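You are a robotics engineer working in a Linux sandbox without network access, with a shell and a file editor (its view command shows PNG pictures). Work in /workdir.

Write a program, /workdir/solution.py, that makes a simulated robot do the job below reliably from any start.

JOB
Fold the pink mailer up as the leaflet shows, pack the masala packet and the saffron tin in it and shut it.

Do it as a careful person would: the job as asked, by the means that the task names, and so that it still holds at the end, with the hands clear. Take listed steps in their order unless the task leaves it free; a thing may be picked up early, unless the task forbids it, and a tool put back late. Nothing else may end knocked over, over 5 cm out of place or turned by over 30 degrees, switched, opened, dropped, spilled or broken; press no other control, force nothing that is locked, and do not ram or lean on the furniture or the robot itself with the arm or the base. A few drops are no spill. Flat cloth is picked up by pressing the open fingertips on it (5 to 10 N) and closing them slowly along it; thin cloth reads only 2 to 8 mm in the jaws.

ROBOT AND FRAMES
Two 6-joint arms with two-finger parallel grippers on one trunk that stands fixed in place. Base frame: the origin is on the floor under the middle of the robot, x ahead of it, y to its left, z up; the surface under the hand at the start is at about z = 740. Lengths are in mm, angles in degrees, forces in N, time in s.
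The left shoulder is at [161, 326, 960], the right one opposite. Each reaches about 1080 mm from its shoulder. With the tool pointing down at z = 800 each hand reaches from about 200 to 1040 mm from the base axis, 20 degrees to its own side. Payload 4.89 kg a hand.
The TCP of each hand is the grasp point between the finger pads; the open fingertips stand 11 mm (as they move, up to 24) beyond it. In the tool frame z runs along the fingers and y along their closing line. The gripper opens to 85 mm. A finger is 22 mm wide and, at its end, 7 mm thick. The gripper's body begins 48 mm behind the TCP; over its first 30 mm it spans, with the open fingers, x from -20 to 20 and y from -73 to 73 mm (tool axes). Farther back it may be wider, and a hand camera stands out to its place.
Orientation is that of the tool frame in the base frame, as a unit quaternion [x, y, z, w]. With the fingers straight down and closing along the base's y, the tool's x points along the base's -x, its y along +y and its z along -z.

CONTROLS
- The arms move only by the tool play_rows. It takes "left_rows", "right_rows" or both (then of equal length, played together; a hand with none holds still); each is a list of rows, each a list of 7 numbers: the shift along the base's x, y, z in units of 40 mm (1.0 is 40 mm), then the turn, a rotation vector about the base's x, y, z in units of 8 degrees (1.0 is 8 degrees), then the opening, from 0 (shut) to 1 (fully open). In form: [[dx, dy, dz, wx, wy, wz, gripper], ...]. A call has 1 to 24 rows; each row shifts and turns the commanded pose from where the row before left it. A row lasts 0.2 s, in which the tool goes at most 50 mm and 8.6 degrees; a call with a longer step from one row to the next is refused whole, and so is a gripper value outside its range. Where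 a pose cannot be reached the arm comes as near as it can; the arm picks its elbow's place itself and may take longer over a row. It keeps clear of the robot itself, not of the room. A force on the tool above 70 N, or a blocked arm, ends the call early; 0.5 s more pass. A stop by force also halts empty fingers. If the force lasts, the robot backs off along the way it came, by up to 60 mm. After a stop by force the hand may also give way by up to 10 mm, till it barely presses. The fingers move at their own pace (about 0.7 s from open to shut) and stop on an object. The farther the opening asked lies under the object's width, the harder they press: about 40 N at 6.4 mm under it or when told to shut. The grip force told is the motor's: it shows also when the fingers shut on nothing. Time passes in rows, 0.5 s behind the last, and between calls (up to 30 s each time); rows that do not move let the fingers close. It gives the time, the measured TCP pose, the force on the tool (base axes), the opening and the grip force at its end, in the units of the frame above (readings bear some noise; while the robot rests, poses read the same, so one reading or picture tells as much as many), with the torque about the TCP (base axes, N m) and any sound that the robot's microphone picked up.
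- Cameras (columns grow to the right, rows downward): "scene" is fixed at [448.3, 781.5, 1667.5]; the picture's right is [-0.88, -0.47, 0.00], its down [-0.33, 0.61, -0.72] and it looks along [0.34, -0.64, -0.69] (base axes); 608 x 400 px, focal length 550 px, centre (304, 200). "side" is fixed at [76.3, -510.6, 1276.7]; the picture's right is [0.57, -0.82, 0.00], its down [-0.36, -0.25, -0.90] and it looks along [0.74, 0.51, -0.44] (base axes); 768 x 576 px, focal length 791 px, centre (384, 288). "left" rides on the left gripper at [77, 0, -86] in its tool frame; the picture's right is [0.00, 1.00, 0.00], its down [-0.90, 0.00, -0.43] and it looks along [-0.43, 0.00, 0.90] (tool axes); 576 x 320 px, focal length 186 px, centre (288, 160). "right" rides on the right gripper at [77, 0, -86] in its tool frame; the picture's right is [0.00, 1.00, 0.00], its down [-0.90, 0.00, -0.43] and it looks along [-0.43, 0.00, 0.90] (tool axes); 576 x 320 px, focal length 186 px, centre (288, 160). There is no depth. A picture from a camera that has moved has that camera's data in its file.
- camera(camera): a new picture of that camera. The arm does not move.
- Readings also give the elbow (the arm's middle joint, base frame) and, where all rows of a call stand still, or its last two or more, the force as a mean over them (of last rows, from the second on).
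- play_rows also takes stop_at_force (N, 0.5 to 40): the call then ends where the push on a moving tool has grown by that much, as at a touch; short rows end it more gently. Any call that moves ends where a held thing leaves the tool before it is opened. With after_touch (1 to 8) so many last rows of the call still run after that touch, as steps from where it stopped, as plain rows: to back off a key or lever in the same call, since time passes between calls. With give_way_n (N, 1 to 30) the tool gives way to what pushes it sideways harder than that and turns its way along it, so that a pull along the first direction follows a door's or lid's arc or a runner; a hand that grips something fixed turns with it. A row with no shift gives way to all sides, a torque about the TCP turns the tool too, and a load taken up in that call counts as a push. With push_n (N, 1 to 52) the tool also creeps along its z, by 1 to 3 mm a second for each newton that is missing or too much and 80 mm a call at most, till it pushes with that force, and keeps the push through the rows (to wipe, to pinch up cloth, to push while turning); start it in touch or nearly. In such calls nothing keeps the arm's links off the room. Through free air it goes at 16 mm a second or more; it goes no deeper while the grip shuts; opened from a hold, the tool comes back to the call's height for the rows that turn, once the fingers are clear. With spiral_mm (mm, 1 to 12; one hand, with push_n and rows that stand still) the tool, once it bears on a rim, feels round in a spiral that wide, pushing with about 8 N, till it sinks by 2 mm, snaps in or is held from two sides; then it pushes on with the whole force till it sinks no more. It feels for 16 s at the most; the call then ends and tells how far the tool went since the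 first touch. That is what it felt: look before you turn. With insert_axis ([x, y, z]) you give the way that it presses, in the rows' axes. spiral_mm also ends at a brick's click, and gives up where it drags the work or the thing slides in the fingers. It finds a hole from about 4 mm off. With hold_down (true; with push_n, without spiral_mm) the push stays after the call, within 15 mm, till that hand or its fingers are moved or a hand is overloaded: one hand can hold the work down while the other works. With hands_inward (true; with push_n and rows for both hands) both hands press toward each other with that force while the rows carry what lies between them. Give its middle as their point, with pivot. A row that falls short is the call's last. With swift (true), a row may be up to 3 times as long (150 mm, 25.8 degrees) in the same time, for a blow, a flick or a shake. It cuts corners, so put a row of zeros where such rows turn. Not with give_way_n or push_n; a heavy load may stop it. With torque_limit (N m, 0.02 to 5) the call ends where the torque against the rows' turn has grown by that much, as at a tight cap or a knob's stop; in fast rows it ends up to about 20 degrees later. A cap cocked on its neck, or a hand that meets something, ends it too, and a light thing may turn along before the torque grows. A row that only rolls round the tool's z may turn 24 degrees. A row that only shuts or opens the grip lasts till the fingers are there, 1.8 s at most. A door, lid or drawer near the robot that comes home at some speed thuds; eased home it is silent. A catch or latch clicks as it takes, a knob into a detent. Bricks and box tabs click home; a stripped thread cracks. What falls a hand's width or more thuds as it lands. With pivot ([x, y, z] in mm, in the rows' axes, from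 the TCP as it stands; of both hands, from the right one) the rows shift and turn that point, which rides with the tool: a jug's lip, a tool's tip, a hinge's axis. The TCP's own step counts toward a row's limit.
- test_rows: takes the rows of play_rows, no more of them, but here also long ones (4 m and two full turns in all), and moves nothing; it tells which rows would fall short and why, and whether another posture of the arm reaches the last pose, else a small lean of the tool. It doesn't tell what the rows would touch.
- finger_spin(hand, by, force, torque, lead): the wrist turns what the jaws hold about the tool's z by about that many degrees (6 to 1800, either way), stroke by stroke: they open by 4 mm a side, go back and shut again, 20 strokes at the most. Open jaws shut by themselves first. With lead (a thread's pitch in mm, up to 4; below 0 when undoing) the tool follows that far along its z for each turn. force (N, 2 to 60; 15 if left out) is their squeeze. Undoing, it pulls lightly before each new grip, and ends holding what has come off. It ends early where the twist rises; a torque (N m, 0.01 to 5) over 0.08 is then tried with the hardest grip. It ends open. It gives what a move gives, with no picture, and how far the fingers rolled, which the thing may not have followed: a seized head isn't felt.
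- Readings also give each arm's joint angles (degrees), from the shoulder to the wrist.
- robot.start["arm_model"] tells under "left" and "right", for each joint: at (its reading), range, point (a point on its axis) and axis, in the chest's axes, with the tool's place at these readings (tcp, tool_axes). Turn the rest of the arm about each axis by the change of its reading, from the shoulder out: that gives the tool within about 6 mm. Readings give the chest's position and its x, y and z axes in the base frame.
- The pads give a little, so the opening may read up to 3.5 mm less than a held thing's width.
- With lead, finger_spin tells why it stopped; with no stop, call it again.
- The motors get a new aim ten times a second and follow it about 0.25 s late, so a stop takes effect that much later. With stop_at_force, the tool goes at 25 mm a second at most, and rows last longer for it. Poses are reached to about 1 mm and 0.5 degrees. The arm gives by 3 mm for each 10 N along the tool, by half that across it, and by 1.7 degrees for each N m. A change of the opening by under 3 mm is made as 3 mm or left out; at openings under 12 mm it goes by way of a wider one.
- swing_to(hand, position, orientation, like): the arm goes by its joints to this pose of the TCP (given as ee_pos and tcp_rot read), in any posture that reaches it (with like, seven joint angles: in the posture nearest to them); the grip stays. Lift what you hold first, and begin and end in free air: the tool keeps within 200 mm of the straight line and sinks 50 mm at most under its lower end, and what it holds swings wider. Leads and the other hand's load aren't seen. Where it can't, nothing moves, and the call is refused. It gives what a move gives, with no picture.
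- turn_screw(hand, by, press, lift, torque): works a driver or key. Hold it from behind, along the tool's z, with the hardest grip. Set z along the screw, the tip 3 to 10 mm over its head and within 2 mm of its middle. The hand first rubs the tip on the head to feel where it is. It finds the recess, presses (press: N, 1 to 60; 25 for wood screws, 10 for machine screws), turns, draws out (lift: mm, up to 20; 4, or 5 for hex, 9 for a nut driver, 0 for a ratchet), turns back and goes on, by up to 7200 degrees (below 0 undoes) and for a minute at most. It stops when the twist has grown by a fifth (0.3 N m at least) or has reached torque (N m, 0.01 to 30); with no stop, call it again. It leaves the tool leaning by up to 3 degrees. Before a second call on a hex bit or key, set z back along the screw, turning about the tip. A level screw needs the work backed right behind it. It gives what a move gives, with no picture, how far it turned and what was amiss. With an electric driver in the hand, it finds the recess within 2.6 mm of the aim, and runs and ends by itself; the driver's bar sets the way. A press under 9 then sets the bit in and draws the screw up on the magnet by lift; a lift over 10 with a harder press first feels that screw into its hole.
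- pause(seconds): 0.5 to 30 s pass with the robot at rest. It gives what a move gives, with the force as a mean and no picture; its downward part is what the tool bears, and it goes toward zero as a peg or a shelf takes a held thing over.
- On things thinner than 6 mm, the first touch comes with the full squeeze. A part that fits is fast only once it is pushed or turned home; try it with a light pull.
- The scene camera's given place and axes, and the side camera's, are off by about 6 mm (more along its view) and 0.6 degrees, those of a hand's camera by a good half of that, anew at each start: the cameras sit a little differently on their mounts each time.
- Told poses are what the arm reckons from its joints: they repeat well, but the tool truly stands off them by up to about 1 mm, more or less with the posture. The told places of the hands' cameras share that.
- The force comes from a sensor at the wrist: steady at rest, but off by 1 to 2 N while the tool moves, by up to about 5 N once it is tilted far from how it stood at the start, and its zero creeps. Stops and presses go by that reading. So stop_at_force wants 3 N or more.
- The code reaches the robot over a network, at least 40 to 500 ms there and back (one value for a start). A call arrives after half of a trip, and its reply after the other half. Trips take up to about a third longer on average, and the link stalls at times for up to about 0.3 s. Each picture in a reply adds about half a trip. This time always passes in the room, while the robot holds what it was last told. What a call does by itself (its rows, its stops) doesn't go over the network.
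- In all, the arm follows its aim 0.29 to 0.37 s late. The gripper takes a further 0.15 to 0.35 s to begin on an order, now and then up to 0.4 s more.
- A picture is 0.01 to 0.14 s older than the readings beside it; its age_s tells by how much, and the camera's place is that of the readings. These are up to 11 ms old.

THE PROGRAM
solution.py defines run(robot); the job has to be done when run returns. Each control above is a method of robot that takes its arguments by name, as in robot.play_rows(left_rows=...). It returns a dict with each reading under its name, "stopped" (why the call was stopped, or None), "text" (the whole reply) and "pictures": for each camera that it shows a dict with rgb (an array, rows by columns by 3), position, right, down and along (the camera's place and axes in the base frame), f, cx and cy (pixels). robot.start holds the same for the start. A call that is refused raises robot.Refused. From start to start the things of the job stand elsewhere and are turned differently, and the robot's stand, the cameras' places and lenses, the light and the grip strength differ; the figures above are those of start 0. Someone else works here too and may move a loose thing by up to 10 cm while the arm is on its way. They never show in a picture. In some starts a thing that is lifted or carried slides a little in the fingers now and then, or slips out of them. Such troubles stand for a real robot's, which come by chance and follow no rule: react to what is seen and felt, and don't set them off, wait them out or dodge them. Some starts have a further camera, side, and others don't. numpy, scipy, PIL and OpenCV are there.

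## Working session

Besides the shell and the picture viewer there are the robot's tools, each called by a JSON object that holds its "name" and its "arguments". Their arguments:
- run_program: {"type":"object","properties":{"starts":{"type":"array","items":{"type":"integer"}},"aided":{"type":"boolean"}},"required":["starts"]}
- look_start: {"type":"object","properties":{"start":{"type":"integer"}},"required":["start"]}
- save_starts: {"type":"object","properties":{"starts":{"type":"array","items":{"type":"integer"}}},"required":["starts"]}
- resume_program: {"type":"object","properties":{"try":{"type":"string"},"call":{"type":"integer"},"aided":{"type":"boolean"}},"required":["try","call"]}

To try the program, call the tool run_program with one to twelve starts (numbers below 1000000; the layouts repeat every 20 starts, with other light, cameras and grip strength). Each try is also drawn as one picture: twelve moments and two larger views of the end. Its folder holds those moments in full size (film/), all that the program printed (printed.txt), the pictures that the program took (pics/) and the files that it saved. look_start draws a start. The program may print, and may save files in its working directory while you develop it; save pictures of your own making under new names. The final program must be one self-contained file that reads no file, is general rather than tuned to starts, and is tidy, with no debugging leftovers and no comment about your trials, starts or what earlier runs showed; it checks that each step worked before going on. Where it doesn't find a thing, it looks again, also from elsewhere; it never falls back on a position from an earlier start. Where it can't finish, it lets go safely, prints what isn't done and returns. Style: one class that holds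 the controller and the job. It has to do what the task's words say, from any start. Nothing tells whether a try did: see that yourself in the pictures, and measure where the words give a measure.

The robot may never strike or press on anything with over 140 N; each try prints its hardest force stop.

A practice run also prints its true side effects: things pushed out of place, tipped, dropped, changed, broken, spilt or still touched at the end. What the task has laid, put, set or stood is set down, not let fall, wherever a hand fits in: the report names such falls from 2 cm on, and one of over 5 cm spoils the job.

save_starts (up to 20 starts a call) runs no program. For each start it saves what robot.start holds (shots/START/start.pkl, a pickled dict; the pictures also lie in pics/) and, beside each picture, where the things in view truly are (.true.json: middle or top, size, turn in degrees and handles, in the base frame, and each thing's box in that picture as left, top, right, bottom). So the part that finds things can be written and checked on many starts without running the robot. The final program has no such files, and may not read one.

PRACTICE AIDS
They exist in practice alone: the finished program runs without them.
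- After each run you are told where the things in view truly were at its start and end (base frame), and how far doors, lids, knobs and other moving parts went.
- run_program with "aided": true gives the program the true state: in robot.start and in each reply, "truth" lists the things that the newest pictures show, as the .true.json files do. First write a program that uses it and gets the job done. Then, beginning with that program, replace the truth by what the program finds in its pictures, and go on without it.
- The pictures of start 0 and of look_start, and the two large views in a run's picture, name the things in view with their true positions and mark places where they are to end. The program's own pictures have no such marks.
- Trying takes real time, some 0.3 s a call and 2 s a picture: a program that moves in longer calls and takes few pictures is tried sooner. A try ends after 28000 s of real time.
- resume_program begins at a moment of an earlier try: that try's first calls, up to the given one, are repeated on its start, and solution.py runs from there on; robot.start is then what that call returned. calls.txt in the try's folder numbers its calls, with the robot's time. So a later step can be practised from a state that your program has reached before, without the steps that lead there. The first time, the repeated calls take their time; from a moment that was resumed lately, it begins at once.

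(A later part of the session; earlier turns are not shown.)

{"name": "run_program", "arguments": {"starts": [81,82,83,84,85,86,87,88,89,90,91,92]}}

```text
start 81: the program ran to its end; ended at 744 s after 460 calls; force stops 0; side effects: none; picture: runs/048_start81/film.png
truly, at the start (base frame, mm): pink mailer middle [719.0, 15.0, 741.0], turned -112.0 degrees; masala packet middle [824.0, 294.0, 749.0], turned 30.0 degrees; pink mailer inside top [723.0, 13.0, 743.0], turned -112.0 degrees; saffron tin middle [733.0, -262.0, 749.0], turned -19.0 degrees; pink mailer right inner wall middle [646.0, -163.0, 741.0], turned to 0.0 degrees (shut 90.0, open 0.0); pink mailer right wall top middle [660.0, -130.0, 741.0], turned to 0.0 degrees (shut 90.0, open 0.0); pink mailer right front ear middle [599.0, -54.0, 741.0], turned to -0.0 degrees (shut 90.0, open 0.0); pink mailer right outer wall middle [673.0, -97.0, 741.0], turned to -0.0 degrees (shut 90.0, open 0.0); pink mailer left inner wall middle [793.0, 192.0, 741.0], turned to 0.0 degrees (shut 90.0, open 0.0); pink mailer left front ear middle [682.0, 148.0, 741.0], turned to -0.0 degrees (shut 90.0, open 0.0); pink mailer left wall top middle [779.0, 160.0, 741.0], turned to 0.0 degrees (shut 90.0, open 0.0); pink mailer left outer wall middle [766.0, 127.0, 741.0], turned to -0.0 degrees (shut 90.0, open 0.0); pink mailer right back ear middle [757.0, -118.0, 741.0], turned to 0.0 degrees (shut 90.0, open 0.0); pink mailer front wall middle [640.0, 47.0, 741.0], turned to 0.0 degrees (shut 90.0, open 0.0); pink mailer left back ear middle [840.0, 83.0, 741.0], turned to 0.0 degrees (shut 90.0, open 0.0); pink mailer right lid wing middle [840.0, -144.0, 741.0], turned to 0.0 degrees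 (shut 90.0, open 0.0)
truly, at the end (base frame, mm): pink mailer right wall top middle [643.0, -87.0, 806.0], turned to 90.8 degrees (shut 90.0, open 0.0); pink mailer left wall top middle [643.0, 83.0, 806.0], turned to 90.6 degrees (shut 90.0, open 0.0); pink mailer right lid wing middle [645.0, -79.0, 780.0], turned to 89.1 degrees (shut 90.0, open 0.0); pink mailer right outer wall middle [643.0, -90.0, 774.0], turned to 89.6 degrees (shut 90.0, open 0.0); pink mailer left lid wing middle [645.0, 76.0, 780.0], turned to 89.1 degrees (shut 90.0, open 0.0); pink mailer left outer wall middle [643.0, 87.0, 774.0], turned to 89.6 degrees (shut 90.0, open 0.0); pink mailer right inner wall middle [643.0, -83.0, 774.0], turned to 88.5 degrees (shut 90.0, open 0.0); pink mailer left inner wall middle [643.0, 80.0, 774.0], turned to 88.8 degrees (shut 90.0, open 0.0); pink mailer front wall middle [589.0, -2.0, 774.0], turned to 89.3 degrees (shut 90.0, open 0.0); pink mailer lid middle [644.0, -2.0, 804.0], turned to 91.5 degrees (shut 90.0, open 0.0); pink mailer back wall middle [697.0, -2.0, 774.0], turned to 91.0 degrees (shut 90.0, open 0.0)
truly, parts that move: pink mailer right inner wall turns from 90 (shut) to 0 (open) degrees: 0 at the start, 0 to 104.8 on the way, 88.5 at the end; pink mailer right wall top turns from 90 (shut) to 0 (open) degrees: 0 at the start, -0.4 to 98.9 on the way, 90.8 at the end; pink mailer right front ear turns from 90 (shut) to 0 (open) degrees: -0 at the start, -0.5 to 155.3 on the way, 89.5 at the end; pink mailer right outer wall turns from 90 (shut) to 0 (open) degrees: -0 at the start, -0 to 94.8 on the way, 89.6 at the end; pink mailer left inner wall turns from 90 (shut) to 0 (open) degrees: 0 at the start, 0 to 110.4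 on the way, 88.8 at the end; pink mailer left front ear turns from 90 (shut) to 0 (open) degrees: -0 at the start, -0.5 to 158.4 on the way, 89.5 at the end; pink mailer left wall top turns from 90 (shut) to 0 (open) degrees: 0 at the start, -0.3 to 99.1 on the way, 90.6 at the end; pink mailer left outer wall turns from 90 (shut) to 0 (open) degrees: -0 at the start, -0 to 96.6 on the way, 89.6 at the end
The mailer is folded, packed and shut.

start 82: the program ran to its end; ended at 545 s after 460 calls; force stops 0; side effects: none; picture: runs/048_start82/film.png
truly, at the start (base frame, mm): pink mailer middle [786.0, -184.0, 741.0], turned -12.0 degrees; masala packet middle [796.0, 249.0, 749.0], turned 111.0 degrees; pink mailer inside top [787.0, -180.0, 743.0], turned -12.0 degrees; saffron tin middle [814.0, -430.0, 749.0], turned -132.0 degrees; pink mailer left front ear middle [662.0, -245.0, 741.0], turned to -0.0 degrees (shut 90.0, open 0.0); pink mailer front wall middle [768.0, -268.0, 741.0], turned to 0.0 degrees (shut 90.0, open 0.0); pink mailer left outer wall middle [668.0, -159.0, 741.0], turned to -0.0 degrees (shut 90.0, open 0.0); pink mailer left wall top middle [633.0, -151.0, 741.0], turned to -0.0 degrees (shut 90.0, open 0.0); pink mailer right front ear middle [875.0, -290.0, 741.0], turned to -0.0 degrees (shut 90.0, open 0.0); pink mailer left inner wall middle [598.0, -144.0, 741.0], turned to 0.0 degrees (shut 90.0, open 0.0); pink mailer left lid wing middle [723.0, 5.0, 741.0], turned to 0.0 degrees (shut 90.0, open 0.0); pink mailer left back ear middle [697.0, -78.0, 741.0], turned to 0.0 degrees (shut 90.0, open 0.0); pink mailer right outer wall middle [905.0, -209.0, 741.0], turned to -0.0 degrees (shut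 90.0, open 0.0); pink mailer back wall middle [804.0, -99.0, 741.0], turned to -0.0 degrees (shut 90.0, open 0.0); pink mailer right wall top middle [940.0, -216.0, 741.0], turned to 0.0 degrees (shut 90.0, open 0.0); pink mailer tuck flap middle [838.0, 63.0, 741.0], turned to -0.0 degrees (shut 90.0, open 0.0)
truly, at the end (base frame, mm): pink mailer right wall top middle [644.0, -87.0, 806.0], turned to 92.2 degrees (shut 90.0, open 0.0); pink mailer left wall top middle [646.0, 84.0, 807.0], turned to 89.8 degrees (shut 90.0, open 0.0); pink mailer right outer wall middle [644.0, -90.0, 774.0], turned to 89.6 degrees (shut 90.0, open 0.0); pink mailer left lid wing middle [647.0, 76.0, 780.0], turned to 89.1 degrees (shut 90.0, open 0.0); pink mailer left outer wall middle [646.0, 87.0, 774.0], turned to 89.6 degrees (shut 90.0, open 0.0); pink mailer right inner wall middle [644.0, -83.0, 774.0], turned to 87.1 degrees (shut 90.0, open 0.0); pink mailer left inner wall middle [646.0, 80.0, 775.0], turned to 89.6 degrees (shut 90.0, open 0.0); pink mailer front wall middle [590.0, -1.0, 774.0], turned to 89.3 degrees (shut 90.0, open 0.0); pink mailer lid middle [645.0, -1.0, 804.0], turned to 91.5 degrees (shut 90.0, open 0.0); pink mailer back wall middle [698.0, -2.0, 774.0], turned to 91.1 degrees (shut 90.0, open 0.0)
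truly, parts that move: pink mailer left front ear turns from 90 (shut) to 0 (open) degrees: -0 at the start, -0.7 to 157.4 on the way, 89.5 at the end; pink mailer front wall turns from 90 (shut) to 0 (open) degrees: 0 at the start, 0 to 134.7 on the way, 89.3 at the end; pink mailer left outer wall turns from 90 (shut) to 0 (open) degrees: -0 at the start, -0 to 95.6 on the way, 89.6 at the end; pink mailer left wall top turns from 90 (shut) to 0 (open) degrees: -0 at the start, -0.2 to 99.3 on the way, 89.8 at the end; pink mailer right front ear turns from 90 (shut) to 0 (open) degrees: -0 at the start, -0.7 to 155.8 on the way, 89.5 at the end; pink mailer left inner wall turns from 90 (shut) to 0 (open) degrees: 0 at the start, -0.1 to 110 on the way, 89.6 at the end; pink mailer left lid wing turns from 90 (shut) to 0 (open) degrees: 0 at the start, -0.4 to 95.8 on the way, 89.1 at the end; pink mailer left back ear turns from 90 (shut) to 0 (open) degrees: 0 at the start, -0.4 to 156.1 on the way, 89.5 at the end
The mailer is folded, packed and shut.

start 83: the program ran to its end; ended at 547 s after 455 calls; force stops 0; side effects: none; picture: runs/048_start83/film.png
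truly, at the start (base frame, mm): pink mailer middle [848.0, 31.0, 741.0], turned 50.0 degrees; masala packet middle [753.0, 338.0, 749.0], turned -120.0 degrees; pink mailer inside top [845.0, 34.0, 743.0], turned 50.0 degrees; saffron tin middle [815.0, -307.0, 749.0], turned -15.0 degrees; pink mailer tuck flap middle [656.0, 195.0, 741.0], turned to -0.0 degrees (shut 90.0, open 0.0); pink mailer lid middle [717.0, 142.0, 741.0], turned to -0.0 degrees (shut 90.0, open 0.0); pink mailer left lid wing middle [652.0, 66.0, 741.0], turned to 0.0 degrees (shut 90.0, open 0.0); pink mailer right lid wing middle [783.0, 219.0, 741.0], turned to 0.0 degrees (shut 90.0, open 0.0); pink mailer back wall middle [782.0, 87.0, 741.0], turned to -0.0 degrees (shut 90.0, open 0.0); pink mailer left back ear middle [712.0, 4.0, 741.0], turned to 0.0 degrees (shut 90.0, open 0.0); pink mailer right back ear middle [854.0, 169.0, 741.0], turned to 0.0 degrees (shut 90.0, open 0.0); pink mailer left outer wall middle [769.0, -61.0, 741.0], turned to -0.0 degrees (shut 90.0, open 0.0); pink mailer right outer wall middle [926.0, 123.0, 741.0], turned to -0.0 degrees (shut 90.0, open 0.0); pink mailer left wall top middle [746.0, -88.0, 741.0], turned to 0.0 degrees (shut 90.0, open 0.0); pink mailer right wall top middle [950.0, 151.0, 741.0], turned to 0.0 degrees (shut 90.0, open 0.0)
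truly, at the end (base frame, mm): pink mailer right wall top middle [700.0, -86.0, 806.0], turned to 91.2 degrees (shut 90.0, open 0.0); pink mailer left wall top middle [702.0, 85.0, 806.0], turned to 91.2 degrees (shut 90.0, open 0.0); pink mailer right outer wall middle [700.0, -89.0, 774.0], turned to 89.6 degrees (shut 90.0, open 0.0); pink mailer left lid wing middle [703.0, 77.0, 780.0], turned to 89.1 degrees (shut 90.0, open 0.0); pink mailer left outer wall middle [702.0, 88.0, 774.0], turned to 89.6 degrees (shut 90.0, open 0.0); pink mailer right inner wall middle [700.0, -82.0, 774.0], turned to 88.1 degrees (shut 90.0, open 0.0); pink mailer left inner wall middle [702.0, 81.0, 774.0], turned to 88.2 degrees (shut 90.0, open 0.0); pink mailer front wall middle [647.0, 0.0, 774.0], turned to 89.3 degrees (shut 90.0, open 0.0); pink mailer lid middle [701.0, -1.0, 804.0], turned to 91.5 degrees (shut 90.0, open 0.0); pink mailer back wall middle [754.0, -1.0, 774.0], turned to 91.1 degrees (shut 90.0, open 0.0)
truly, parts that move: pink mailer tuck flap turns from 90 (shut) to 0 (open) degrees: -0 at the start, -0 to 116.1 on the way, 88.1 at the end; pink mailer lid turns from 90 (shut) to 0 (open) degrees: -0 at the start, -2.7 to 91.5 on the way, 91.5 at the end; pink mailer left lid wing turns from 90 (shut) to 0 (open) degrees: 0 at the start, -0.4 to 95.6 on the way, 89.1 at the end; pink mailer right lid wing turns from 90 (shut) to 0 (open) degrees: 0 at the start, 0 to 95.5 on the way, 88.7 at the end; pink mailer back wall turns from 90 (shut) to 0 (open) degrees: -0 at the start, -0.1 to 134.4 on the way, 91.1 at the end; pink mailer left back ear turns from 90 (shut) to 0 (open) degrees: 0 at the start, -0.3 to 155.1 on the way, 89.5 at the end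; pink mailer right back ear turns from 90 (shut) to 0 (open) degrees: 0 at the start, -0.3 to 154.9 on the way, 89.5 at the end; pink mailer left outer wall turns from 90 (shut) to 0 (open) degrees: -0 at the start, -0.1 to 95.8 on the way, 89.6 at the end
The mailer is folded, packed and shut.

start 84: the program ran to its end; ended at 561 s after 442 calls; force stops 0; side effects: none; picture: runs/048_start84/film.png
truly, at the start (base frame, mm): pink mailer middle [734.0, -31.0, 741.0], turned -73.0 degrees; masala packet middle [805.0, 284.0, 749.0], turned 86.0 degrees; pink mailer inside top [738.0, -30.0, 743.0], turned -73.0 degrees; saffron tin middle [905.0, -335.0, 749.0], turned -39.0 degrees; pink mailer left inner wall middle [679.0, 153.0, 741.0], turned to 0.0 degrees (shut 90.0, open 0.0); pink mailer left wall top middle [689.0, 119.0, 741.0], turned to 0.0 degrees (shut 90.0, open 0.0); pink mailer left outer wall middle [699.0, 85.0, 741.0], turned to -0.0 degrees (shut 90.0, open 0.0); pink mailer left back ear middle [784.0, 98.0, 741.0], turned to 0.0 degrees (shut 90.0, open 0.0); pink mailer right front ear middle [684.0, -160.0, 741.0], turned to -0.0 degrees (shut 90.0, open 0.0); pink mailer left front ear middle [621.0, 48.0, 741.0], turned to -0.0 degrees (shut 90.0, open 0.0); pink mailer left lid wing middle [869.0, 115.0, 741.0], turned to 0.0 degrees (shut 90.0, open 0.0); pink mailer right inner wall middle [789.0, -215.0, 741.0], turned to 0.0 degrees (shut 90.0, open 0.0); pink mailer right wall top middle [779.0, -181.0, 741.0], turned to 0.0 degrees (shut 90.0, open 0.0); pink mailer front wall middle [651.0, -56.0, 741.0], turned to 0.0 degrees (shut 90.0, open 0.0); pink mailer right outer wall middle [769.0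, -147.0, 741.0], turned to -0.0 degrees (shut 90.0, open 0.0); pink mailer back wall middle [817.0, -6.0, 741.0], turned to -0.0 degrees (shut 90.0, open 0.0)
truly, at the end (base frame, mm): pink mailer middle [699.0, -2.0, 741.0], turned -91.0 degrees; pink mailer right wall top middle [698.0, -87.0, 806.0], turned to 90.5 degrees (shut 90.0, open 0.0); pink mailer left wall top middle [701.0, 84.0, 807.0], turned to 89.4 degrees (shut 90.0, open 0.0); pink mailer right outer wall middle [697.0, -90.0, 774.0], turned to 89.6 degrees (shut 90.0, open 0.0); pink mailer right inner wall middle [698.0, -83.0, 774.0], turned to 88.8 degrees (shut 90.0, open 0.0); pink mailer left lid wing middle [702.0, 76.0, 780.0], turned to 89.1 degrees (shut 90.0, open 0.0); pink mailer left outer wall middle [701.0, 87.0, 774.0], turned to 89.6 degrees (shut 90.0, open 0.0); pink mailer left inner wall middle [700.0, 80.0, 775.0], turned to 90.0 degrees (shut 90.0, open 0.0); pink mailer front wall middle [645.0, -1.0, 774.0], turned to 89.3 degrees (shut 90.0, open 0.0); pink mailer tuck flap middle [648.0, -1.0, 773.0], turned to 88.1 degrees (shut 90.0, open 0.0); pink mailer lid middle [699.0, -2.0, 804.0], turned to 91.5 degrees (shut 90.0, open 0.0); pink mailer back wall middle [752.0, -2.0, 774.0], turned to 91.1 degrees (shut 90.0, open 0.0)
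truly, parts that move: pink mailer left inner wall turns from 90 (shut) to 0 (open) degrees: 0 at the start, 0 to 109.6 on the way, 90 at the end; pink mailer left wall top turns from 90 (shut) to 0 (open) degrees: 0 at the start, -0.3 to 99.3 on the way, 89.4 at the end; pink mailer left outer wall turns from 90 (shut) to 0 (open) degrees: -0 at the start, -0 to 96.3 on the way, 89.6 at the end; pink mailer left back ear turns from 90 (shut) to 0 (open) degrees: 0 at the start, -0.5 to 155.2 on the way, 89.5 at the end; pink mailer right front ear turns from 90 (shut) to 0 (open) degrees: -0 at the start, -0.3 to 154.5 on the way, 89.5 at the end; pink mailer left front ear turns from 90 (shut) to 0 (open) degrees: -0 at the start, -0.3 to 158 on the way, 89.5 at the end; pink mailer left lid wing turns from 90 (shut) to 0 (open) degrees: 0 at the start, -0.1 to 96.2 on the way, 89.1 at the end; pink mailer right inner wall turns from 90 (shut) to 0 (open) degrees: 0 at the start, 0 to 106.2 on the way, 88.8 at the end
The mailer is folded, packed and shut.

start 85: the program ran to its end; ended at 675 s after 478 calls; force stops 0; side effects: none; picture: runs/048_start85/film.png
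truly, at the start (base frame, mm): pink mailer middle [806.0, 127.0, 741.0], turned 176.0 degrees; masala packet middle [646.0, 343.0, 749.0], turned 122.0 degrees; pink mailer inside top [806.0, 123.0, 743.0], turned 176.0 degrees; saffron tin middle [632.0, -144.0, 749.0], turned 7.0 degrees; pink mailer right front ear middle [704.0, 220.0, 741.0], turned to -0.0 degrees (shut 90.0, open 0.0); pink mailer right lid wing middle [692.0, -37.0, 741.0], turned to 0.0 degrees (shut 90.0, open 0.0); pink mailer right back ear middle [691.0, 50.0, 741.0], turned to 0.0 degrees (shut 90.0, open 0.0); pink mailer front wall middle [813.0, 213.0, 741.0], turned to 0.0 degrees (shut 90.0, open 0.0); pink mailer right wall top middle [650.0, 139.0, 741.0], turned to 0.0 degrees (shut 90.0, open 0.0); pink mailer right inner wall middle [614.0, 141.0, 741.0], turned to 0.0 degrees (shut 90.0, open 0.0); pink mailer tuck flap middle [787.0, -125.0, 741.0], turned to -0.0 degrees (shut 90.0, open 0.0); pink mailer right outer wall middle [685.0, 136.0, 741.0], turned to -0.0 degrees (shut 90.0, open 0.0); pink mailer lid middle [793.0, -44.0, 741.0], turned to -0.0 degrees (shut 90.0, open 0.0); pink mailer back wall middle [800.0, 40.0, 741.0], turned to -0.0 degrees (shut 90.0, open 0.0); pink mailer left front ear middle [921.0, 204.0, 741.0], turned to -0.0 degrees (shut 90.0, open 0.0); pink mailer left lid wing middle [894.0, -52.0, 741.0], turned to 0.0 degrees (shut 90.0, open 0.0)
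truly, at the end (base frame, mm): pink mailer right wall top middle [641.0, -83.0, 807.0], turned to 90.0 degrees (shut 90.0, open 0.0); pink mailer left wall top middle [646.0, 87.0, 806.0], turned to 90.6 degrees (shut 90.0, open 0.0); pink mailer right outer wall middle [641.0, -86.0, 774.0], turned to 89.6 degrees (shut 90.0, open 0.0); pink mailer right lid wing middle [643.0, -75.0, 780.0], turned to 89.1 degrees (shut 90.0, open 0.0); pink mailer left lid wing middle [647.0, 79.0, 780.0], turned to 89.1 degrees (shut 90.0, open 0.0); pink mailer left outer wall middle [646.0, 91.0, 774.0], turned to 89.6 degrees (shut 90.0, open 0.0); pink mailer right inner wall middle [641.0, -79.0, 775.0], turned to 89.3 degrees (shut 90.0, open 0.0); pink mailer left inner wall middle [646.0, 84.0, 774.0], turned to 88.7 degrees (shut 90.0, open 0.0); pink mailer front wall middle [589.0, 4.0, 774.0], turned to 89.3 degrees (shut 90.0, open 0.0); pink mailer lid middle [644.0, 2.0, 804.0], turned to 91.5 degrees (shut 90.0, open 0.0); pink mailer back wall middle [697.0, 1.0, 774.0], turned to 91.1 degrees (shut 90.0, open 0.0)
truly, parts that move: pink mailer right front ear turns from 90 (shut) to 0 (open) degrees: -0 at the start, -1.2 to 155.8 on the way, 89.5 at the end; pink mailer right lid wing turns from 90 (shut) to 0 (open) degrees: 0 at the start, -0.4 to 95.6 on the way, 89.1 at the end; pink mailer right back ear turns from 90 (shut) to 0 (open) degrees: 0 at the start, -0.3 to 154.3 on the way, 89.5 at the end; pink mailer front wall turns from 90 (shut) to 0 (open) degrees: 0 at the start, 0 to 134.9 on the way, 89.3 at the end; pink mailer right wall top turns from 90 (shut) to 0 (open) degrees: 0 at the start, -0.2 to 99.2 on the way, 90 at the end; pink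 mailer right inner wall turns from 90 (shut) to 0 (open) degrees: 0 at the start, 0 to 107.6 on the way, 89.3 at the end; pink mailer tuck flap turns from 90 (shut) to 0 (open) degrees: -0 at the start, -0 to 114.5 on the way, 88.1 at the end; pink mailer right outer wall turns from 90 (shut) to 0 (open) degrees: -0 at the start, -0 to 95.3 on the way, 89.6 at the end
The mailer is folded, packed and shut.

start 86: the program ran to its end; ended at 614 s after 444 calls; force stops 0; side effects: none; picture: runs/048_start86/film.png
truly, at the start (base frame, mm): pink mailer middle [744.0, 56.0, 741.0], turned -123.0 degrees; masala packet middle [719.0, 286.0, 749.0], turned -35.0 degrees; pink mailer inside top [747.0, 53.0, 743.0], turned -123.0 degrees; saffron tin middle [838.0, -333.0, 749.0], turned 179.0 degrees; pink mailer left front ear middle [733.0, 193.0, 741.0], turned to -0.0 degrees (shut 90.0, open 0.0); pink mailer right inner wall middle [638.0, -105.0, 741.0], turned to 0.0 degrees (shut 90.0, open 0.0); pink mailer right wall top middle [658.0, -75.0, 741.0], turned to 0.0 degrees (shut 90.0, open 0.0); pink mailer front wall middle [672.0, 103.0, 741.0], turned to 0.0 degrees (shut 90.0, open 0.0); pink mailer right outer wall middle [677.0, -45.0, 741.0], turned to -0.0 degrees (shut 90.0, open 0.0); pink mailer right back ear middle [755.0, -82.0, 741.0], turned to 0.0 degrees (shut 90.0, open 0.0); pink mailer left outer wall middle [811.0, 157.0, 741.0], turned to -0.0 degrees (shut 90.0, open 0.0); pink mailer left wall top middle [831.0, 186.0, 741.0], turned to 0.0 degrees (shut 90.0, open 0.0); pink mailer left inner wall middle [850.0, 216.0, 741.0], turned to 0.0 degrees (shut 90.0, open 0.0); pink mailer right front ear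 middle [613.0, 12.0, 741.0], turned to -0.0 degrees (shut 90.0, open 0.0); pink mailer right lid wing middle [831.0, -123.0, 741.0], turned to 0.0 degrees (shut 90.0, open 0.0); pink mailer left back ear middle [875.0, 99.0, 741.0], turned to 0.0 degrees (shut 90.0, open 0.0)
truly, at the end (base frame, mm): pink mailer right wall top middle [645.0, -88.0, 806.0], turned to 90.5 degrees (shut 90.0, open 0.0); pink mailer left wall top middle [647.0, 83.0, 806.0], turned to 91.5 degrees (shut 90.0, open 0.0); pink mailer right outer wall middle [645.0, -91.0, 774.0], turned to 89.6 degrees (shut 90.0, open 0.0); pink mailer right inner wall middle [645.0, -84.0, 774.0], turned to 88.9 degrees (shut 90.0, open 0.0); pink mailer left lid wing middle [648.0, 75.0, 780.0], turned to 89.1 degrees (shut 90.0, open 0.0); pink mailer left outer wall middle [647.0, 86.0, 774.0], turned to 89.6 degrees (shut 90.0, open 0.0); pink mailer left inner wall middle [647.0, 79.0, 774.0], turned to 87.9 degrees (shut 90.0, open 0.0); pink mailer front wall middle [592.0, -2.0, 774.0], turned to 89.3 degrees (shut 90.0, open 0.0); pink mailer lid middle [646.0, -2.0, 804.0], turned to 91.5 degrees (shut 90.0, open 0.0); pink mailer back wall middle [699.0, -3.0, 774.0], turned to 91.1 degrees (shut 90.0, open 0.0)
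truly, parts that move: pink mailer left front ear turns from 90 (shut) to 0 (open) degrees: -0 at the start, -0.9 to 157.1 on the way, 89.5 at the end; pink mailer right inner wall turns from 90 (shut) to 0 (open) degrees: 0 at the start, 0 to 107.5 on the way, 88.9 at the end; pink mailer right wall top turns from 90 (shut) to 0 (open) degrees: 0 at the start, -0.3 to 99 on the way, 90.5 at the end; pink mailer front wall turns from 90 (shut) to 0 (open) degrees: 0 at the start, 0 to 134.8 on the way, 89.3 at the end; pink mailer right outer wall turns from 90 (shut) to 0 (open) degrees: -0 at the start, -0 to 95.9 on the way, 89.6 at the end; pink mailer right back ear turns from 90 (shut) to 0 (open) degrees: 0 at the start, -0.5 to 157.2 on the way, 89.5 at the end; pink mailer left outer wall turns from 90 (shut) to 0 (open) degrees: -0 at the start, -0 to 96 on the way, 89.6 at the end; pink mailer left wall top turns from 90 (shut) to 0 (open) degrees: 0 at the start, -0.2 to 99.2 on the way, 91.5 at the end
The mailer is folded, packed and shut.

start 87: the program ran to its end; ended at 745 s after 465 calls; force stops 0; side effects: none; picture: runs/048_start87/film.png
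truly, at the start (base frame, mm): pink mailer middle [859.0, 27.0, 741.0], turned 57.0 degrees; masala packet middle [817.0, 444.0, 749.0], turned -34.0 degrees; pink mailer inside top [856.0, 29.0, 743.0], turned 57.0 degrees; saffron tin middle [888.0, -304.0, 749.0], turned -4.0 degrees
truly, at the end (base frame, mm): pink mailer right wall top middle [698.0, -83.0, 806.0], turned to 91.7 degrees (shut 90.0, open 0.0); pink mailer left wall top middle [698.0, 87.0, 806.0], turned to 90.7 degrees (shut 90.0, open 0.0); pink mailer right lid wing middle [700.0, -75.0, 780.0], turned to 89.1 degrees (shut 90.0, open 0.0); pink mailer right outer wall middle [698.0, -87.0, 774.0], turned to 89.6 degrees (shut 90.0, open 0.0); pink mailer left lid wing middle [699.0, 79.0, 780.0], turned to 89.1 degrees (shut 90.0, open 0.0); pink mailer left outer wall middle [698.0, 91.0, 774.0], turned to 89.6 degrees (shut 90.0, open 0.0); pink mailer right inner wall middle [698.0, -79.0, 774.0], turned to 87.7 degrees (shut 90.0, open 0.0); pink mailer left inner wall middle [698.0, 83.0, 774.0], turned to 88.6 degrees (shut 90.0, open 0.0); pink mailer front wall middle [644.0, 2.0, 774.0], turned to 89.3 degrees (shut 90.0, open 0.0); pink mailer lid middle [698.0, 2.0, 804.0], turned to 91.5 degrees (shut 90.0, open 0.0)
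truly, parts that move: pink mailer left inner wall turns from 90 (shut) to 0 (open) degrees: 0 at the start, 0 to 107.7 on the way, 88.6 at the end; pink mailer left wall top turns from 90 (shut) to 0 (open) degrees: 0 at the start, -0.2 to 99.2 on the way, 90.7 at the end; pink mailer right lid wing turns from 90 (shut) to 0 (open) degrees: 0 at the start, -0.2 to 95.4 on the way, 89.1 at the end; pink mailer left outer wall turns from 90 (shut) to 0 (open) degrees: -0 at the start, -0.1 to 96.1 on the way, 89.6 at the end; pink mailer right back ear turns from 90 (shut) to 0 (open) degrees: 0 at the start, -0.5 to 156.6 on the way, 89.5 at the end; pink mailer lid turns from 90 (shut) to 0 (open) degrees: -0 at the start, -2.6 to 91.5 on the way, 91.5 at the end; pink mailer left front ear turns from 90 (shut) to 0 (open) degrees: -0 at the start, -1.6 to 160.3 on the way, 89.5 at the end; pink mailer left back ear turns from 90 (shut) to 0 (open) degrees: 0 at the start, -0.5 to 156.2 on the way, 89.5 at the end
The mailer is folded, packed and shut.

start 88: the program ran to its end; ended at 513 s after 447 calls; force stops 0; side effects: none; picture: runs/048_start88/film.png
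truly, at the start (base frame, mm): pink mailer middle [728.0, 59.0, 741.0], turned -81.0 degrees; masala packet middle [708.0, 436.0, 749.0], turned -122.0 degrees; pink mailer inside top [732.0, 60.0, 743.0], turned -81.0 degrees; saffron tin middle [791.0, -247.0, 749.0], turned 7.0 degrees; pink mailer left inner wall middle [698.0, 249.0, 741.0], turned to 0.0 degrees (shut 90.0, open 0.0); pink mailer left wall top middle [703.0, 214.0, 741.0], turned to 0.0 degrees (shut 90.0, open 0.0); pink mailer left front ear middle [627.0, 153.0, 741.0], turned to -0.0 degrees (shut 90.0, open 0.0); pink mailer left outer wall middle [709.0, 178.0, 741.0], turned to -0.0 degrees (shut 90.0, open 0.0); pink mailer left back ear middle [795.0, 180.0, 741.0], turned to 0.0 degrees (shut 90.0, open 0.0)
truly, at the end (base frame, mm): pink mailer right wall top middle [641.0, -87.0, 806.0], turned to 92.7 degrees (shut 90.0, open 0.0); pink mailer left wall top middle [643.0, 84.0, 806.0], turned to 91.2 degrees (shut 90.0, open 0.0); pink mailer right outer wall middle [641.0, -90.0, 774.0], turned to 89.6 degrees (shut 90.0, open 0.0); pink mailer left lid wing middle [644.0, 76.0, 780.0], turned to 89.1 degrees (shut 90.0, open 0.0); pink mailer left outer wall middle [643.0, 87.0, 774.0], turned to 89.6 degrees (shut 90.0, open 0.0); pink mailer right inner wall middle [641.0, -83.0, 774.0], turned to 86.6 degrees (shut 90.0, open 0.0); pink mailer left inner wall middle [643.0, 80.0, 774.0], turned to 88.2 degrees (shut 90.0, open 0.0); pink mailer front wall middle [587.0, -1.0, 774.0], turned to 89.3 degrees (shut 90.0, open 0.0); pink mailer lid middle [642.0, -1.0, 804.0], turned to 91.5 degrees (shut 90.0, open 0.0)
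truly, parts that move: pink mailer left inner wall turns from 90 (shut) to 0 (open) degrees: 0 at the start, 0 to 99.5 on the way, 88.2 at the end; pink mailer left wall top turns from 90 (shut) to 0 (open) degrees: 0 at the start, -0.4 to 99.3 on the way, 91.2 at the end; pink mailer left front ear turns from 90 (shut) to 0 (open) degrees: -0 at the start, -1.4 to 156.2 on the way, 89.5 at the end; pink mailer left outer wall turns from 90 (shut) to 0 (open) degrees: -0 at the start, -0 to 96 on the way, 89.6 at the end; pink mailer left back ear turns from 90 (shut) to 0 (open) degrees: 0 at the start, -0.4 to 156.6 on the way, 89.5 at the end; pink mailer right wall top turns from 90 (shut) to 0 (open) degrees: 0 at the start, -0.3 to 99.2 on the way, 92.7 at the end; pink mailer right inner wall turns from 90 (shut) to 0 (open) degrees: 0 at the start, 0 to 108.3 on the way, 86.6 at the end; pink mailer right outer wall turns from 90 (shut) to 0 (open) degrees: -0 at the start, -0 to 95.5 on the way, 89.6 at the end
The mailer is folded, packed and shut.

start 89: the program ran to its end; ended at 575 s after 478 calls; force stops 0; side effects: none; picture: runs/048_start89/film.png
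truly, at the start (base frame, mm): pink mailer middle [730.0, -14.0, 741.0], turned -113.0 degrees; masala packet middle [890.0, 203.0, 749.0], turned 120.0 degrees; pink mailer inside top [734.0, -16.0, 743.0], turned -113.0 degrees; saffron tin middle [682.0, -319.0, 749.0], turned 155.0 degrees; pink mailer left front ear middle [695.0, 119.0, 741.0], turned to -0.0 degrees (shut 90.0, open 0.0); pink mailer right inner wall middle [654.0, -191.0, 741.0], turned to 0.0 degrees (shut 90.0, open 0.0); pink mailer right wall top middle [668.0, -158.0, 741.0], turned to 0.0 degrees (shut 90.0, open 0.0); pink mailer front wall middle [651.0, 20.0, 741.0], turned to 0.0 degrees (shut 90.0, open 0.0); pink mailer right front ear middle [609.0, -80.0, 741.0], turned to -0.0 degrees (shut 90.0, open 0.0); pink mailer left wall top middle [792.0, 130.0, 741.0], turned to 0.0 degrees (shut 90.0, open 0.0); pink mailer left inner wall middle [806.0, 162.0, 741.0], turned to 0.0 degrees (shut 90.0, open 0.0); pink mailer left outer wall middle [778.0, 97.0, 741.0], turned to -0.0 degrees (shut 90.0, open 0.0); pink mailer right outer wall middle [682.0, -125.0, 741.0], turned to -0.0 degrees (shut 90.0, open 0.0); pink mailer right back ear middle [765.0, -148.0, 741.0], turned to 0.0 degrees (shut 90.0, open 0.0); pink mailer left back ear middle [851.0, 52.0, 741.0], turned to 0.0 degrees (shut 90.0, open 0.0)
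truly, at the end (base frame, mm): pink mailer right wall top middle [645.0, -85.0, 806.0], turned to 91.7 degrees (shut 90.0, open 0.0); pink mailer left wall top middle [649.0, 86.0, 806.0], turned to 91.4 degrees (shut 90.0, open 0.0); pink mailer right outer wall middle [645.0, -88.0, 774.0], turned to 89.6 degrees (shut 90.0, open 0.0); pink mailer right lid wing middle [647.0, -77.0, 780.0], turned to 89.1 degrees (shut 90.0, open 0.0); pink mailer left lid wing middle [650.0, 78.0, 780.0], turned to 89.1 degrees (shut 90.0, open 0.0); pink mailer left outer wall middle [649.0, 89.0, 774.0], turned to 89.6 degrees (shut 90.0, open 0.0); pink mailer right inner wall middle [646.0, -81.0, 774.0], turned to 87.7 degrees (shut 90.0, open 0.0); pink mailer left inner wall middle [649.0, 82.0, 774.0], turned to 88.0 degrees (shut 90.0, open 0.0); pink mailer front wall middle [593.0, 1.0, 774.0], turned to 89.3 degrees (shut 90.0, open 0.0); pink mailer lid middle [647.0, 0.0, 804.0], turned to 91.5 degrees (shut 90.0, open 0.0)
truly, parts that move: pink mailer left front ear turns from 90 (shut) to 0 (open) degrees: -0 at the start, -0.8 to 156.7 on the way, 89.5 at the end; pink mailer right inner wall turns from 90 (shut) to 0 (open) degrees: 0 at the start, 0 to 99.5 on the way, 87.7 at the end; pink mailer right wall top turns from 90 (shut) to 0 (open) degrees: 0 at the start, -0.3 to 99.2 on the way, 91.7 at the end; pink mailer front wall turns from 90 (shut) to 0 (open) degrees: 0 at the start, 0 to 134.7 on the way, 89.3 at the end; pink mailer right front ear turns from 90 (shut) to 0 (open) degrees: -0 at the start, -0.8 to 154 on the way, 89.5 at the end; pink mailer left wall top turns from 90 (shut) to 0 (open) degrees: 0 at the start, -0.3 to 99.2 on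 the way, 91.4 at the end; pink mailer left inner wall turns from 90 (shut) to 0 (open) degrees: 0 at the start, 0 to 109.7 on the way, 88 at the end; pink mailer left outer wall turns from 90 (shut) to 0 (open) degrees: -0 at the start, -0 to 96.1 on the way, 89.6 at the end
The mailer is folded, packed and shut.

start 90: the program ran to its end; ended at 786 s after 461 calls; force stops 0; side effects: none; picture: runs/048_start90/film.png
truly, at the start (base frame, mm): pink mailer middle [744.0, -82.0, 741.0], turned -112.0 degrees; masala packet middle [812.0, 245.0, 749.0], turned 65.0 degrees; pink mailer inside top [748.0, -84.0, 743.0], turned -112.0 degrees; saffron tin middle [727.0, -380.0, 749.0], turned -177.0 degrees; pink mailer right inner wall middle [672.0, -260.0, 741.0], turned to 0.0 degrees (shut 90.0, open 0.0); pink mailer right wall top middle [685.0, -227.0, 741.0], turned to 0.0 degrees (shut 90.0, open 0.0); pink mailer right outer wall middle [699.0, -194.0, 741.0], turned to -0.0 degrees (shut 90.0, open 0.0); pink mailer right front ear middle [624.0, -151.0, 741.0], turned to -0.0 degrees (shut 90.0, open 0.0); pink mailer left inner wall middle [817.0, 96.0, 741.0], turned to 0.0 degrees (shut 90.0, open 0.0); pink mailer left front ear middle [707.0, 51.0, 741.0], turned to -0.0 degrees (shut 90.0, open 0.0); pink mailer left wall top middle [804.0, 63.0, 741.0], turned to 0.0 degrees (shut 90.0, open 0.0); pink mailer right back ear middle [782.0, -215.0, 741.0], turned to 0.0 degrees (shut 90.0, open 0.0); pink mailer left outer wall middle [790.0, 30.0, 741.0], turned to -0.0 degrees (shut 90.0, open 0.0); pink mailer right lid wing middle [865.0, -240.0, 741.0], turned to 0.0 degrees (shut 90.0, open 0.0)
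truly, at the end (base frame, mm): pink mailer right wall top middle [696.0, -87.0, 807.0], turned to 90.2 degrees (shut 90.0, open 0.0); pink mailer left wall top middle [699.0, 84.0, 806.0], turned to 90.8 degrees (shut 90.0, open 0.0); pink mailer right outer wall middle [696.0, -90.0, 774.0], turned to 89.6 degrees (shut 90.0, open 0.0); pink mailer right inner wall middle [696.0, -83.0, 775.0], turned to 89.2 degrees (shut 90.0, open 0.0); pink mailer left lid wing middle [700.0, 76.0, 780.0], turned to 89.1 degrees (shut 90.0, open 0.0); pink mailer left outer wall middle [699.0, 87.0, 774.0], turned to 89.6 degrees (shut 90.0, open 0.0); pink mailer left inner wall middle [699.0, 80.0, 774.0], turned to 88.6 degrees (shut 90.0, open 0.0); pink mailer front wall middle [643.0, -1.0, 774.0], turned to 89.3 degrees (shut 90.0, open 0.0); pink mailer lid middle [698.0, -2.0, 804.0], turned to 91.5 degrees (shut 90.0, open 0.0); pink mailer back wall middle [751.0, -3.0, 774.0], turned to 91.0 degrees (shut 90.0, open 0.0)
truly, parts that move: pink mailer right inner wall turns from 90 (shut) to 0 (open) degrees: 0 at the start, 0 to 108.3 on the way, 89.2 at the end; pink mailer right wall top turns from 90 (shut) to 0 (open) degrees: 0 at the start, -0.3 to 99.2 on the way, 90.2 at the end; pink mailer right outer wall turns from 90 (shut) to 0 (open) degrees: -0 at the start, -0 to 95.2 on the way, 89.6 at the end; pink mailer right front ear turns from 90 (shut) to 0 (open) degrees: -0 at the start, -0 to 157.4 on the way, 89.5 at the end; pink mailer left inner wall turns from 90 (shut) to 0 (open) degrees: 0 at the start, 0 to 108.2 on the way, 88.6 at the end; pink mailer left front ear turns from 90 (shut) to 0 (open) degrees: -0 at the start, -0 to 159.6 on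 the way, 89.5 at the end; pink mailer left wall top turns from 90 (shut) to 0 (open) degrees: 0 at the start, -0.2 to 99.2 on the way, 90.8 at the end; pink mailer right back ear turns from 90 (shut) to 0 (open) degrees: 0 at the start, -0.6 to 155.5 on the way, 89.5 at the end
The mailer is folded, packed and shut.

start 91: the program ran to its end; ended at 712 s after 500 calls; force stops 0; side effects: none; picture: runs/048_start91/film.png
truly, at the start (base frame, mm): pink mailer middle [819.0, -128.0, 741.0], turned 32.0 degrees; masala packet middle [998.0, 270.0, 749.0], turned 46.0 degrees; pink mailer inside top [817.0, -125.0, 743.0], turned 32.0 degrees; saffron tin middle [915.0, -360.0, 749.0], turned -171.0 degrees
truly, at the end (base frame, mm): pink mailer right wall top middle [746.0, -85.0, 807.0], turned to 89.2 degrees (shut 90.0, open 0.0); pink mailer left wall top middle [750.0, 85.0, 806.0], turned to 91.0 degrees (shut 90.0, open 0.0); pink mailer right outer wall middle [745.0, -89.0, 774.0], turned to 89.6 degrees (shut 90.0, open 0.0); pink mailer right lid wing middle [747.0, -78.0, 780.0], turned to 89.1 degrees (shut 90.0, open 0.0); pink mailer right inner wall middle [746.0, -82.0, 775.0], turned to 90.1 degrees (shut 90.0, open 0.0); pink mailer left lid wing middle [751.0, 77.0, 780.0], turned to 89.1 degrees (shut 90.0, open 0.0); pink mailer left outer wall middle [750.0, 88.0, 774.0], turned to 89.6 degrees (shut 90.0, open 0.0); pink mailer left inner wall middle [750.0, 81.0, 774.0], turned to 88.3 degrees (shut 90.0, open 0.0); pink mailer front wall middle [693.0, 1.0, 774.0], turned to 89.3 degrees (shut 90.0, open 0.0); pink mailer lid middle [748.0, 0.0, 804.0], turned to 91.5 degrees (shut 90.0, open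 0.0)
truly, parts that move: pink mailer left front ear turns from 90 (shut) to 0 (open) degrees: -0 at the start, -0.5 to 158.9 on the way, 89.5 at the end; pink mailer lid turns from 90 (shut) to 0 (open) degrees: -0 at the start, -5.1 to 91.5 on the way, 91.5 at the end; pink mailer right lid wing turns from 90 (shut) to 0 (open) degrees: 0 at the start, 0 to 96.2 on the way, 89.1 at the end; pink mailer back wall turns from 90 (shut) to 0 (open) degrees: -0 at the start, -0.1 to 134.4 on the way, 91.1 at the end; pink mailer tuck flap turns from 90 (shut) to 0 (open) degrees: -0 at the start, -0 to 115.7 on the way, 88.1 at the end; pink mailer right back ear turns from 90 (shut) to 0 (open) degrees: 0 at the start, -0.4 to 154.7 on the way, 89.5 at the end; pink mailer left outer wall turns from 90 (shut) to 0 (open) degrees: -0 at the start, -0.1 to 95.6 on the way, 89.6 at the end; pink mailer left wall top turns from 90 (shut) to 0 (open) degrees: -0 at the start, -0.3 to 99.3 on the way, 91 at the end
The mailer is folded, packed and shut.

start 92: the program ran to its end; ended at 539 s after 454 calls; force stops 0; side effects: none; picture: runs/048_start92/film.png
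truly, at the start (base frame, mm): pink mailer middle [743.0, 6.0, 741.0], turned -120.0 degrees; masala packet middle [795.0, 307.0, 749.0], turned 122.0 degrees; pink mailer inside top [746.0, 4.0, 743.0], turned -120.0 degrees; saffron tin middle [808.0, -295.0, 749.0], turned -176.0 degrees; pink mailer left front ear middle [724.0, 143.0, 741.0], turned to -0.0 degrees (shut 90.0, open 0.0); pink mailer right inner wall middle [647.0, -160.0, 741.0], turned to 0.0 degrees (shut 90.0, open 0.0); pink mailer left inner wall middle [839.0, 173.0, 741.0], turned to 0.0 degrees (shut 90.0, open 0.0); pink mailer left wall top middle [821.0, 142.0, 741.0], turned to 0.0 degrees (shut 90.0, open 0.0); pink mailer right wall top middle [665.0, -129.0, 741.0], turned to 0.0 degrees (shut 90.0, open 0.0); pink mailer left outer wall middle [803.0, 111.0, 741.0], turned to -0.0 degrees (shut 90.0, open 0.0); pink mailer right back ear middle [762.0, -130.0, 741.0], turned to 0.0 degrees (shut 90.0, open 0.0); pink mailer right outer wall middle [683.0, -98.0, 741.0], turned to -0.0 degrees (shut 90.0, open 0.0); pink mailer front wall middle [668.0, 49.0, 741.0], turned to 0.0 degrees (shut 90.0, open 0.0); pink mailer right lid wing middle [841.0, -167.0, 741.0], turned to 0.0 degrees (shut 90.0, open 0.0); pink mailer right front ear middle [615.0, -45.0, 741.0], turned to -0.0 degrees (shut 90.0, open 0.0); pink mailer left back ear middle [871.0, 58.0, 741.0], turned to 0.0 degrees (shut 90.0, open 0.0)
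truly, at the end (base frame, mm): pink mailer right wall top middle [642.0, -86.0, 806.0], turned to 90.8 degrees (shut 90.0, open 0.0); pink mailer left wall top middle [642.0, 84.0, 806.0], turned to 90.8 degrees (shut 90.0, open 0.0); pink mailer right outer wall middle [642.0, -90.0, 774.0], turned to 89.6 degrees (shut 90.0, open 0.0); pink mailer left lid wing middle [644.0, 76.0, 780.0], turned to 89.1 degrees (shut 90.0, open 0.0); pink mailer left outer wall middle [642.0, 87.0, 774.0], turned to 89.6 degrees (shut 90.0, open 0.0); pink mailer right inner wall middle [642.0, -82.0, 774.0], turned to 88.6 degrees (shut 90.0, open 0.0); pink mailer left inner wall middle [642.0, 80.0, 774.0], turned to 88.6 degrees (shut 90.0, open 0.0); pink mailer front wall middle [588.0, -1.0, 774.0], turned to 89.3 degrees (shut 90.0, open 0.0); pink mailer lid middle [643.0, -1.0, 804.0], turned to 91.5 degrees (shut 90.0, open 0.0); pink mailer back wall middle [696.0, -1.0, 774.0], turned to 91.0 degrees (shut 90.0, open 0.0)
truly, parts that move: pink mailer left front ear turns from 90 (shut) to 0 (open) degrees: -0 at the start, -0.3 to 157.8 on the way, 89.5 at the end; pink mailer right inner wall turns from 90 (shut) to 0 (open) degrees: 0 at the start, 0 to 109.4 on the way, 88.6 at the end; pink mailer left inner wall turns from 90 (shut) to 0 (open) degrees: 0 at the start, 0 to 106.6 on the way, 88.6 at the end; pink mailer left wall top turns from 90 (shut) to 0 (open) degrees: 0 at the start, -0.2 to 99.3 on the way, 90.8 at the end; pink mailer right wall top turns from 90 (shut) to 0 (open) degrees: 0 at the start, -0.3 to 99.2 on the way, 90.8 at the end; pink mailer left outer wall turns from 90 (shut) to 0 (open) degrees: -0 at the start, -0 to 96 on the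 way, 89.6 at the end; pink mailer right back ear turns from 90 (shut) to 0 (open) degrees: 0 at the start, -0.4 to 155.3 on the way, 89.5 at the end; pink mailer right outer wall turns from 90 (shut) to 0 (open) degrees: -0 at the start, -0 to 94.8 on the way, 89.6 at the end
The mailer is folded, packed and shut.
```

```bash
cd /workdir && cmp solution.py job_v048.py && echo same && ls runs/048_start81 runs/048_start81/film && ls runs/048_start81/pics | wc -l && ls runs/048_start81/pics | tail -8 && for s in $(seq 81 92); do echo -n "$s: "; cat runs/048_start$s/printed.txt; done; head -5 runs/048_start81/calls.txt
```

```text
same
runs/048_start81:
calls.txt
film
film.png
pics
printed.txt
solution.py

runs/048_start81/film:
00_0s.png
01_72s.png
02_137s.png
03_256s.png
04_326s.png
05_426s.png
06_515s.png
07_586s.png
08_615s.png
09_651s.png
10_718s.png
11_744s.png
488
484_left.json
484_left.png
485_right.json
485_right.png
486_scene.json
486_scene.png
487_side.json
487_side.png
81: The mailer is folded, packed and shut.
82: The mailer is folded, packed and shut.
83: The mailer is folded, packed and shut.
84: The mailer is folded, packed and shut.
85: The mailer is folded, packed and shut.
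86: The mailer is folded, packed and shut.
87: The mailer is folded, packed and shut.
88: The mailer is folded, packed and shut.
89: The mailer is folded, packed and shut.
90: The mailer is folded, packed and shut.
91: The mailer is folded, packed and shut.
92: The mailer is folded, packed and shut.
1 0.2 s camera
2 0.8 s camera
3 1.5 s camera
4 2.1 s camera
5 6.2 s play_rows
```

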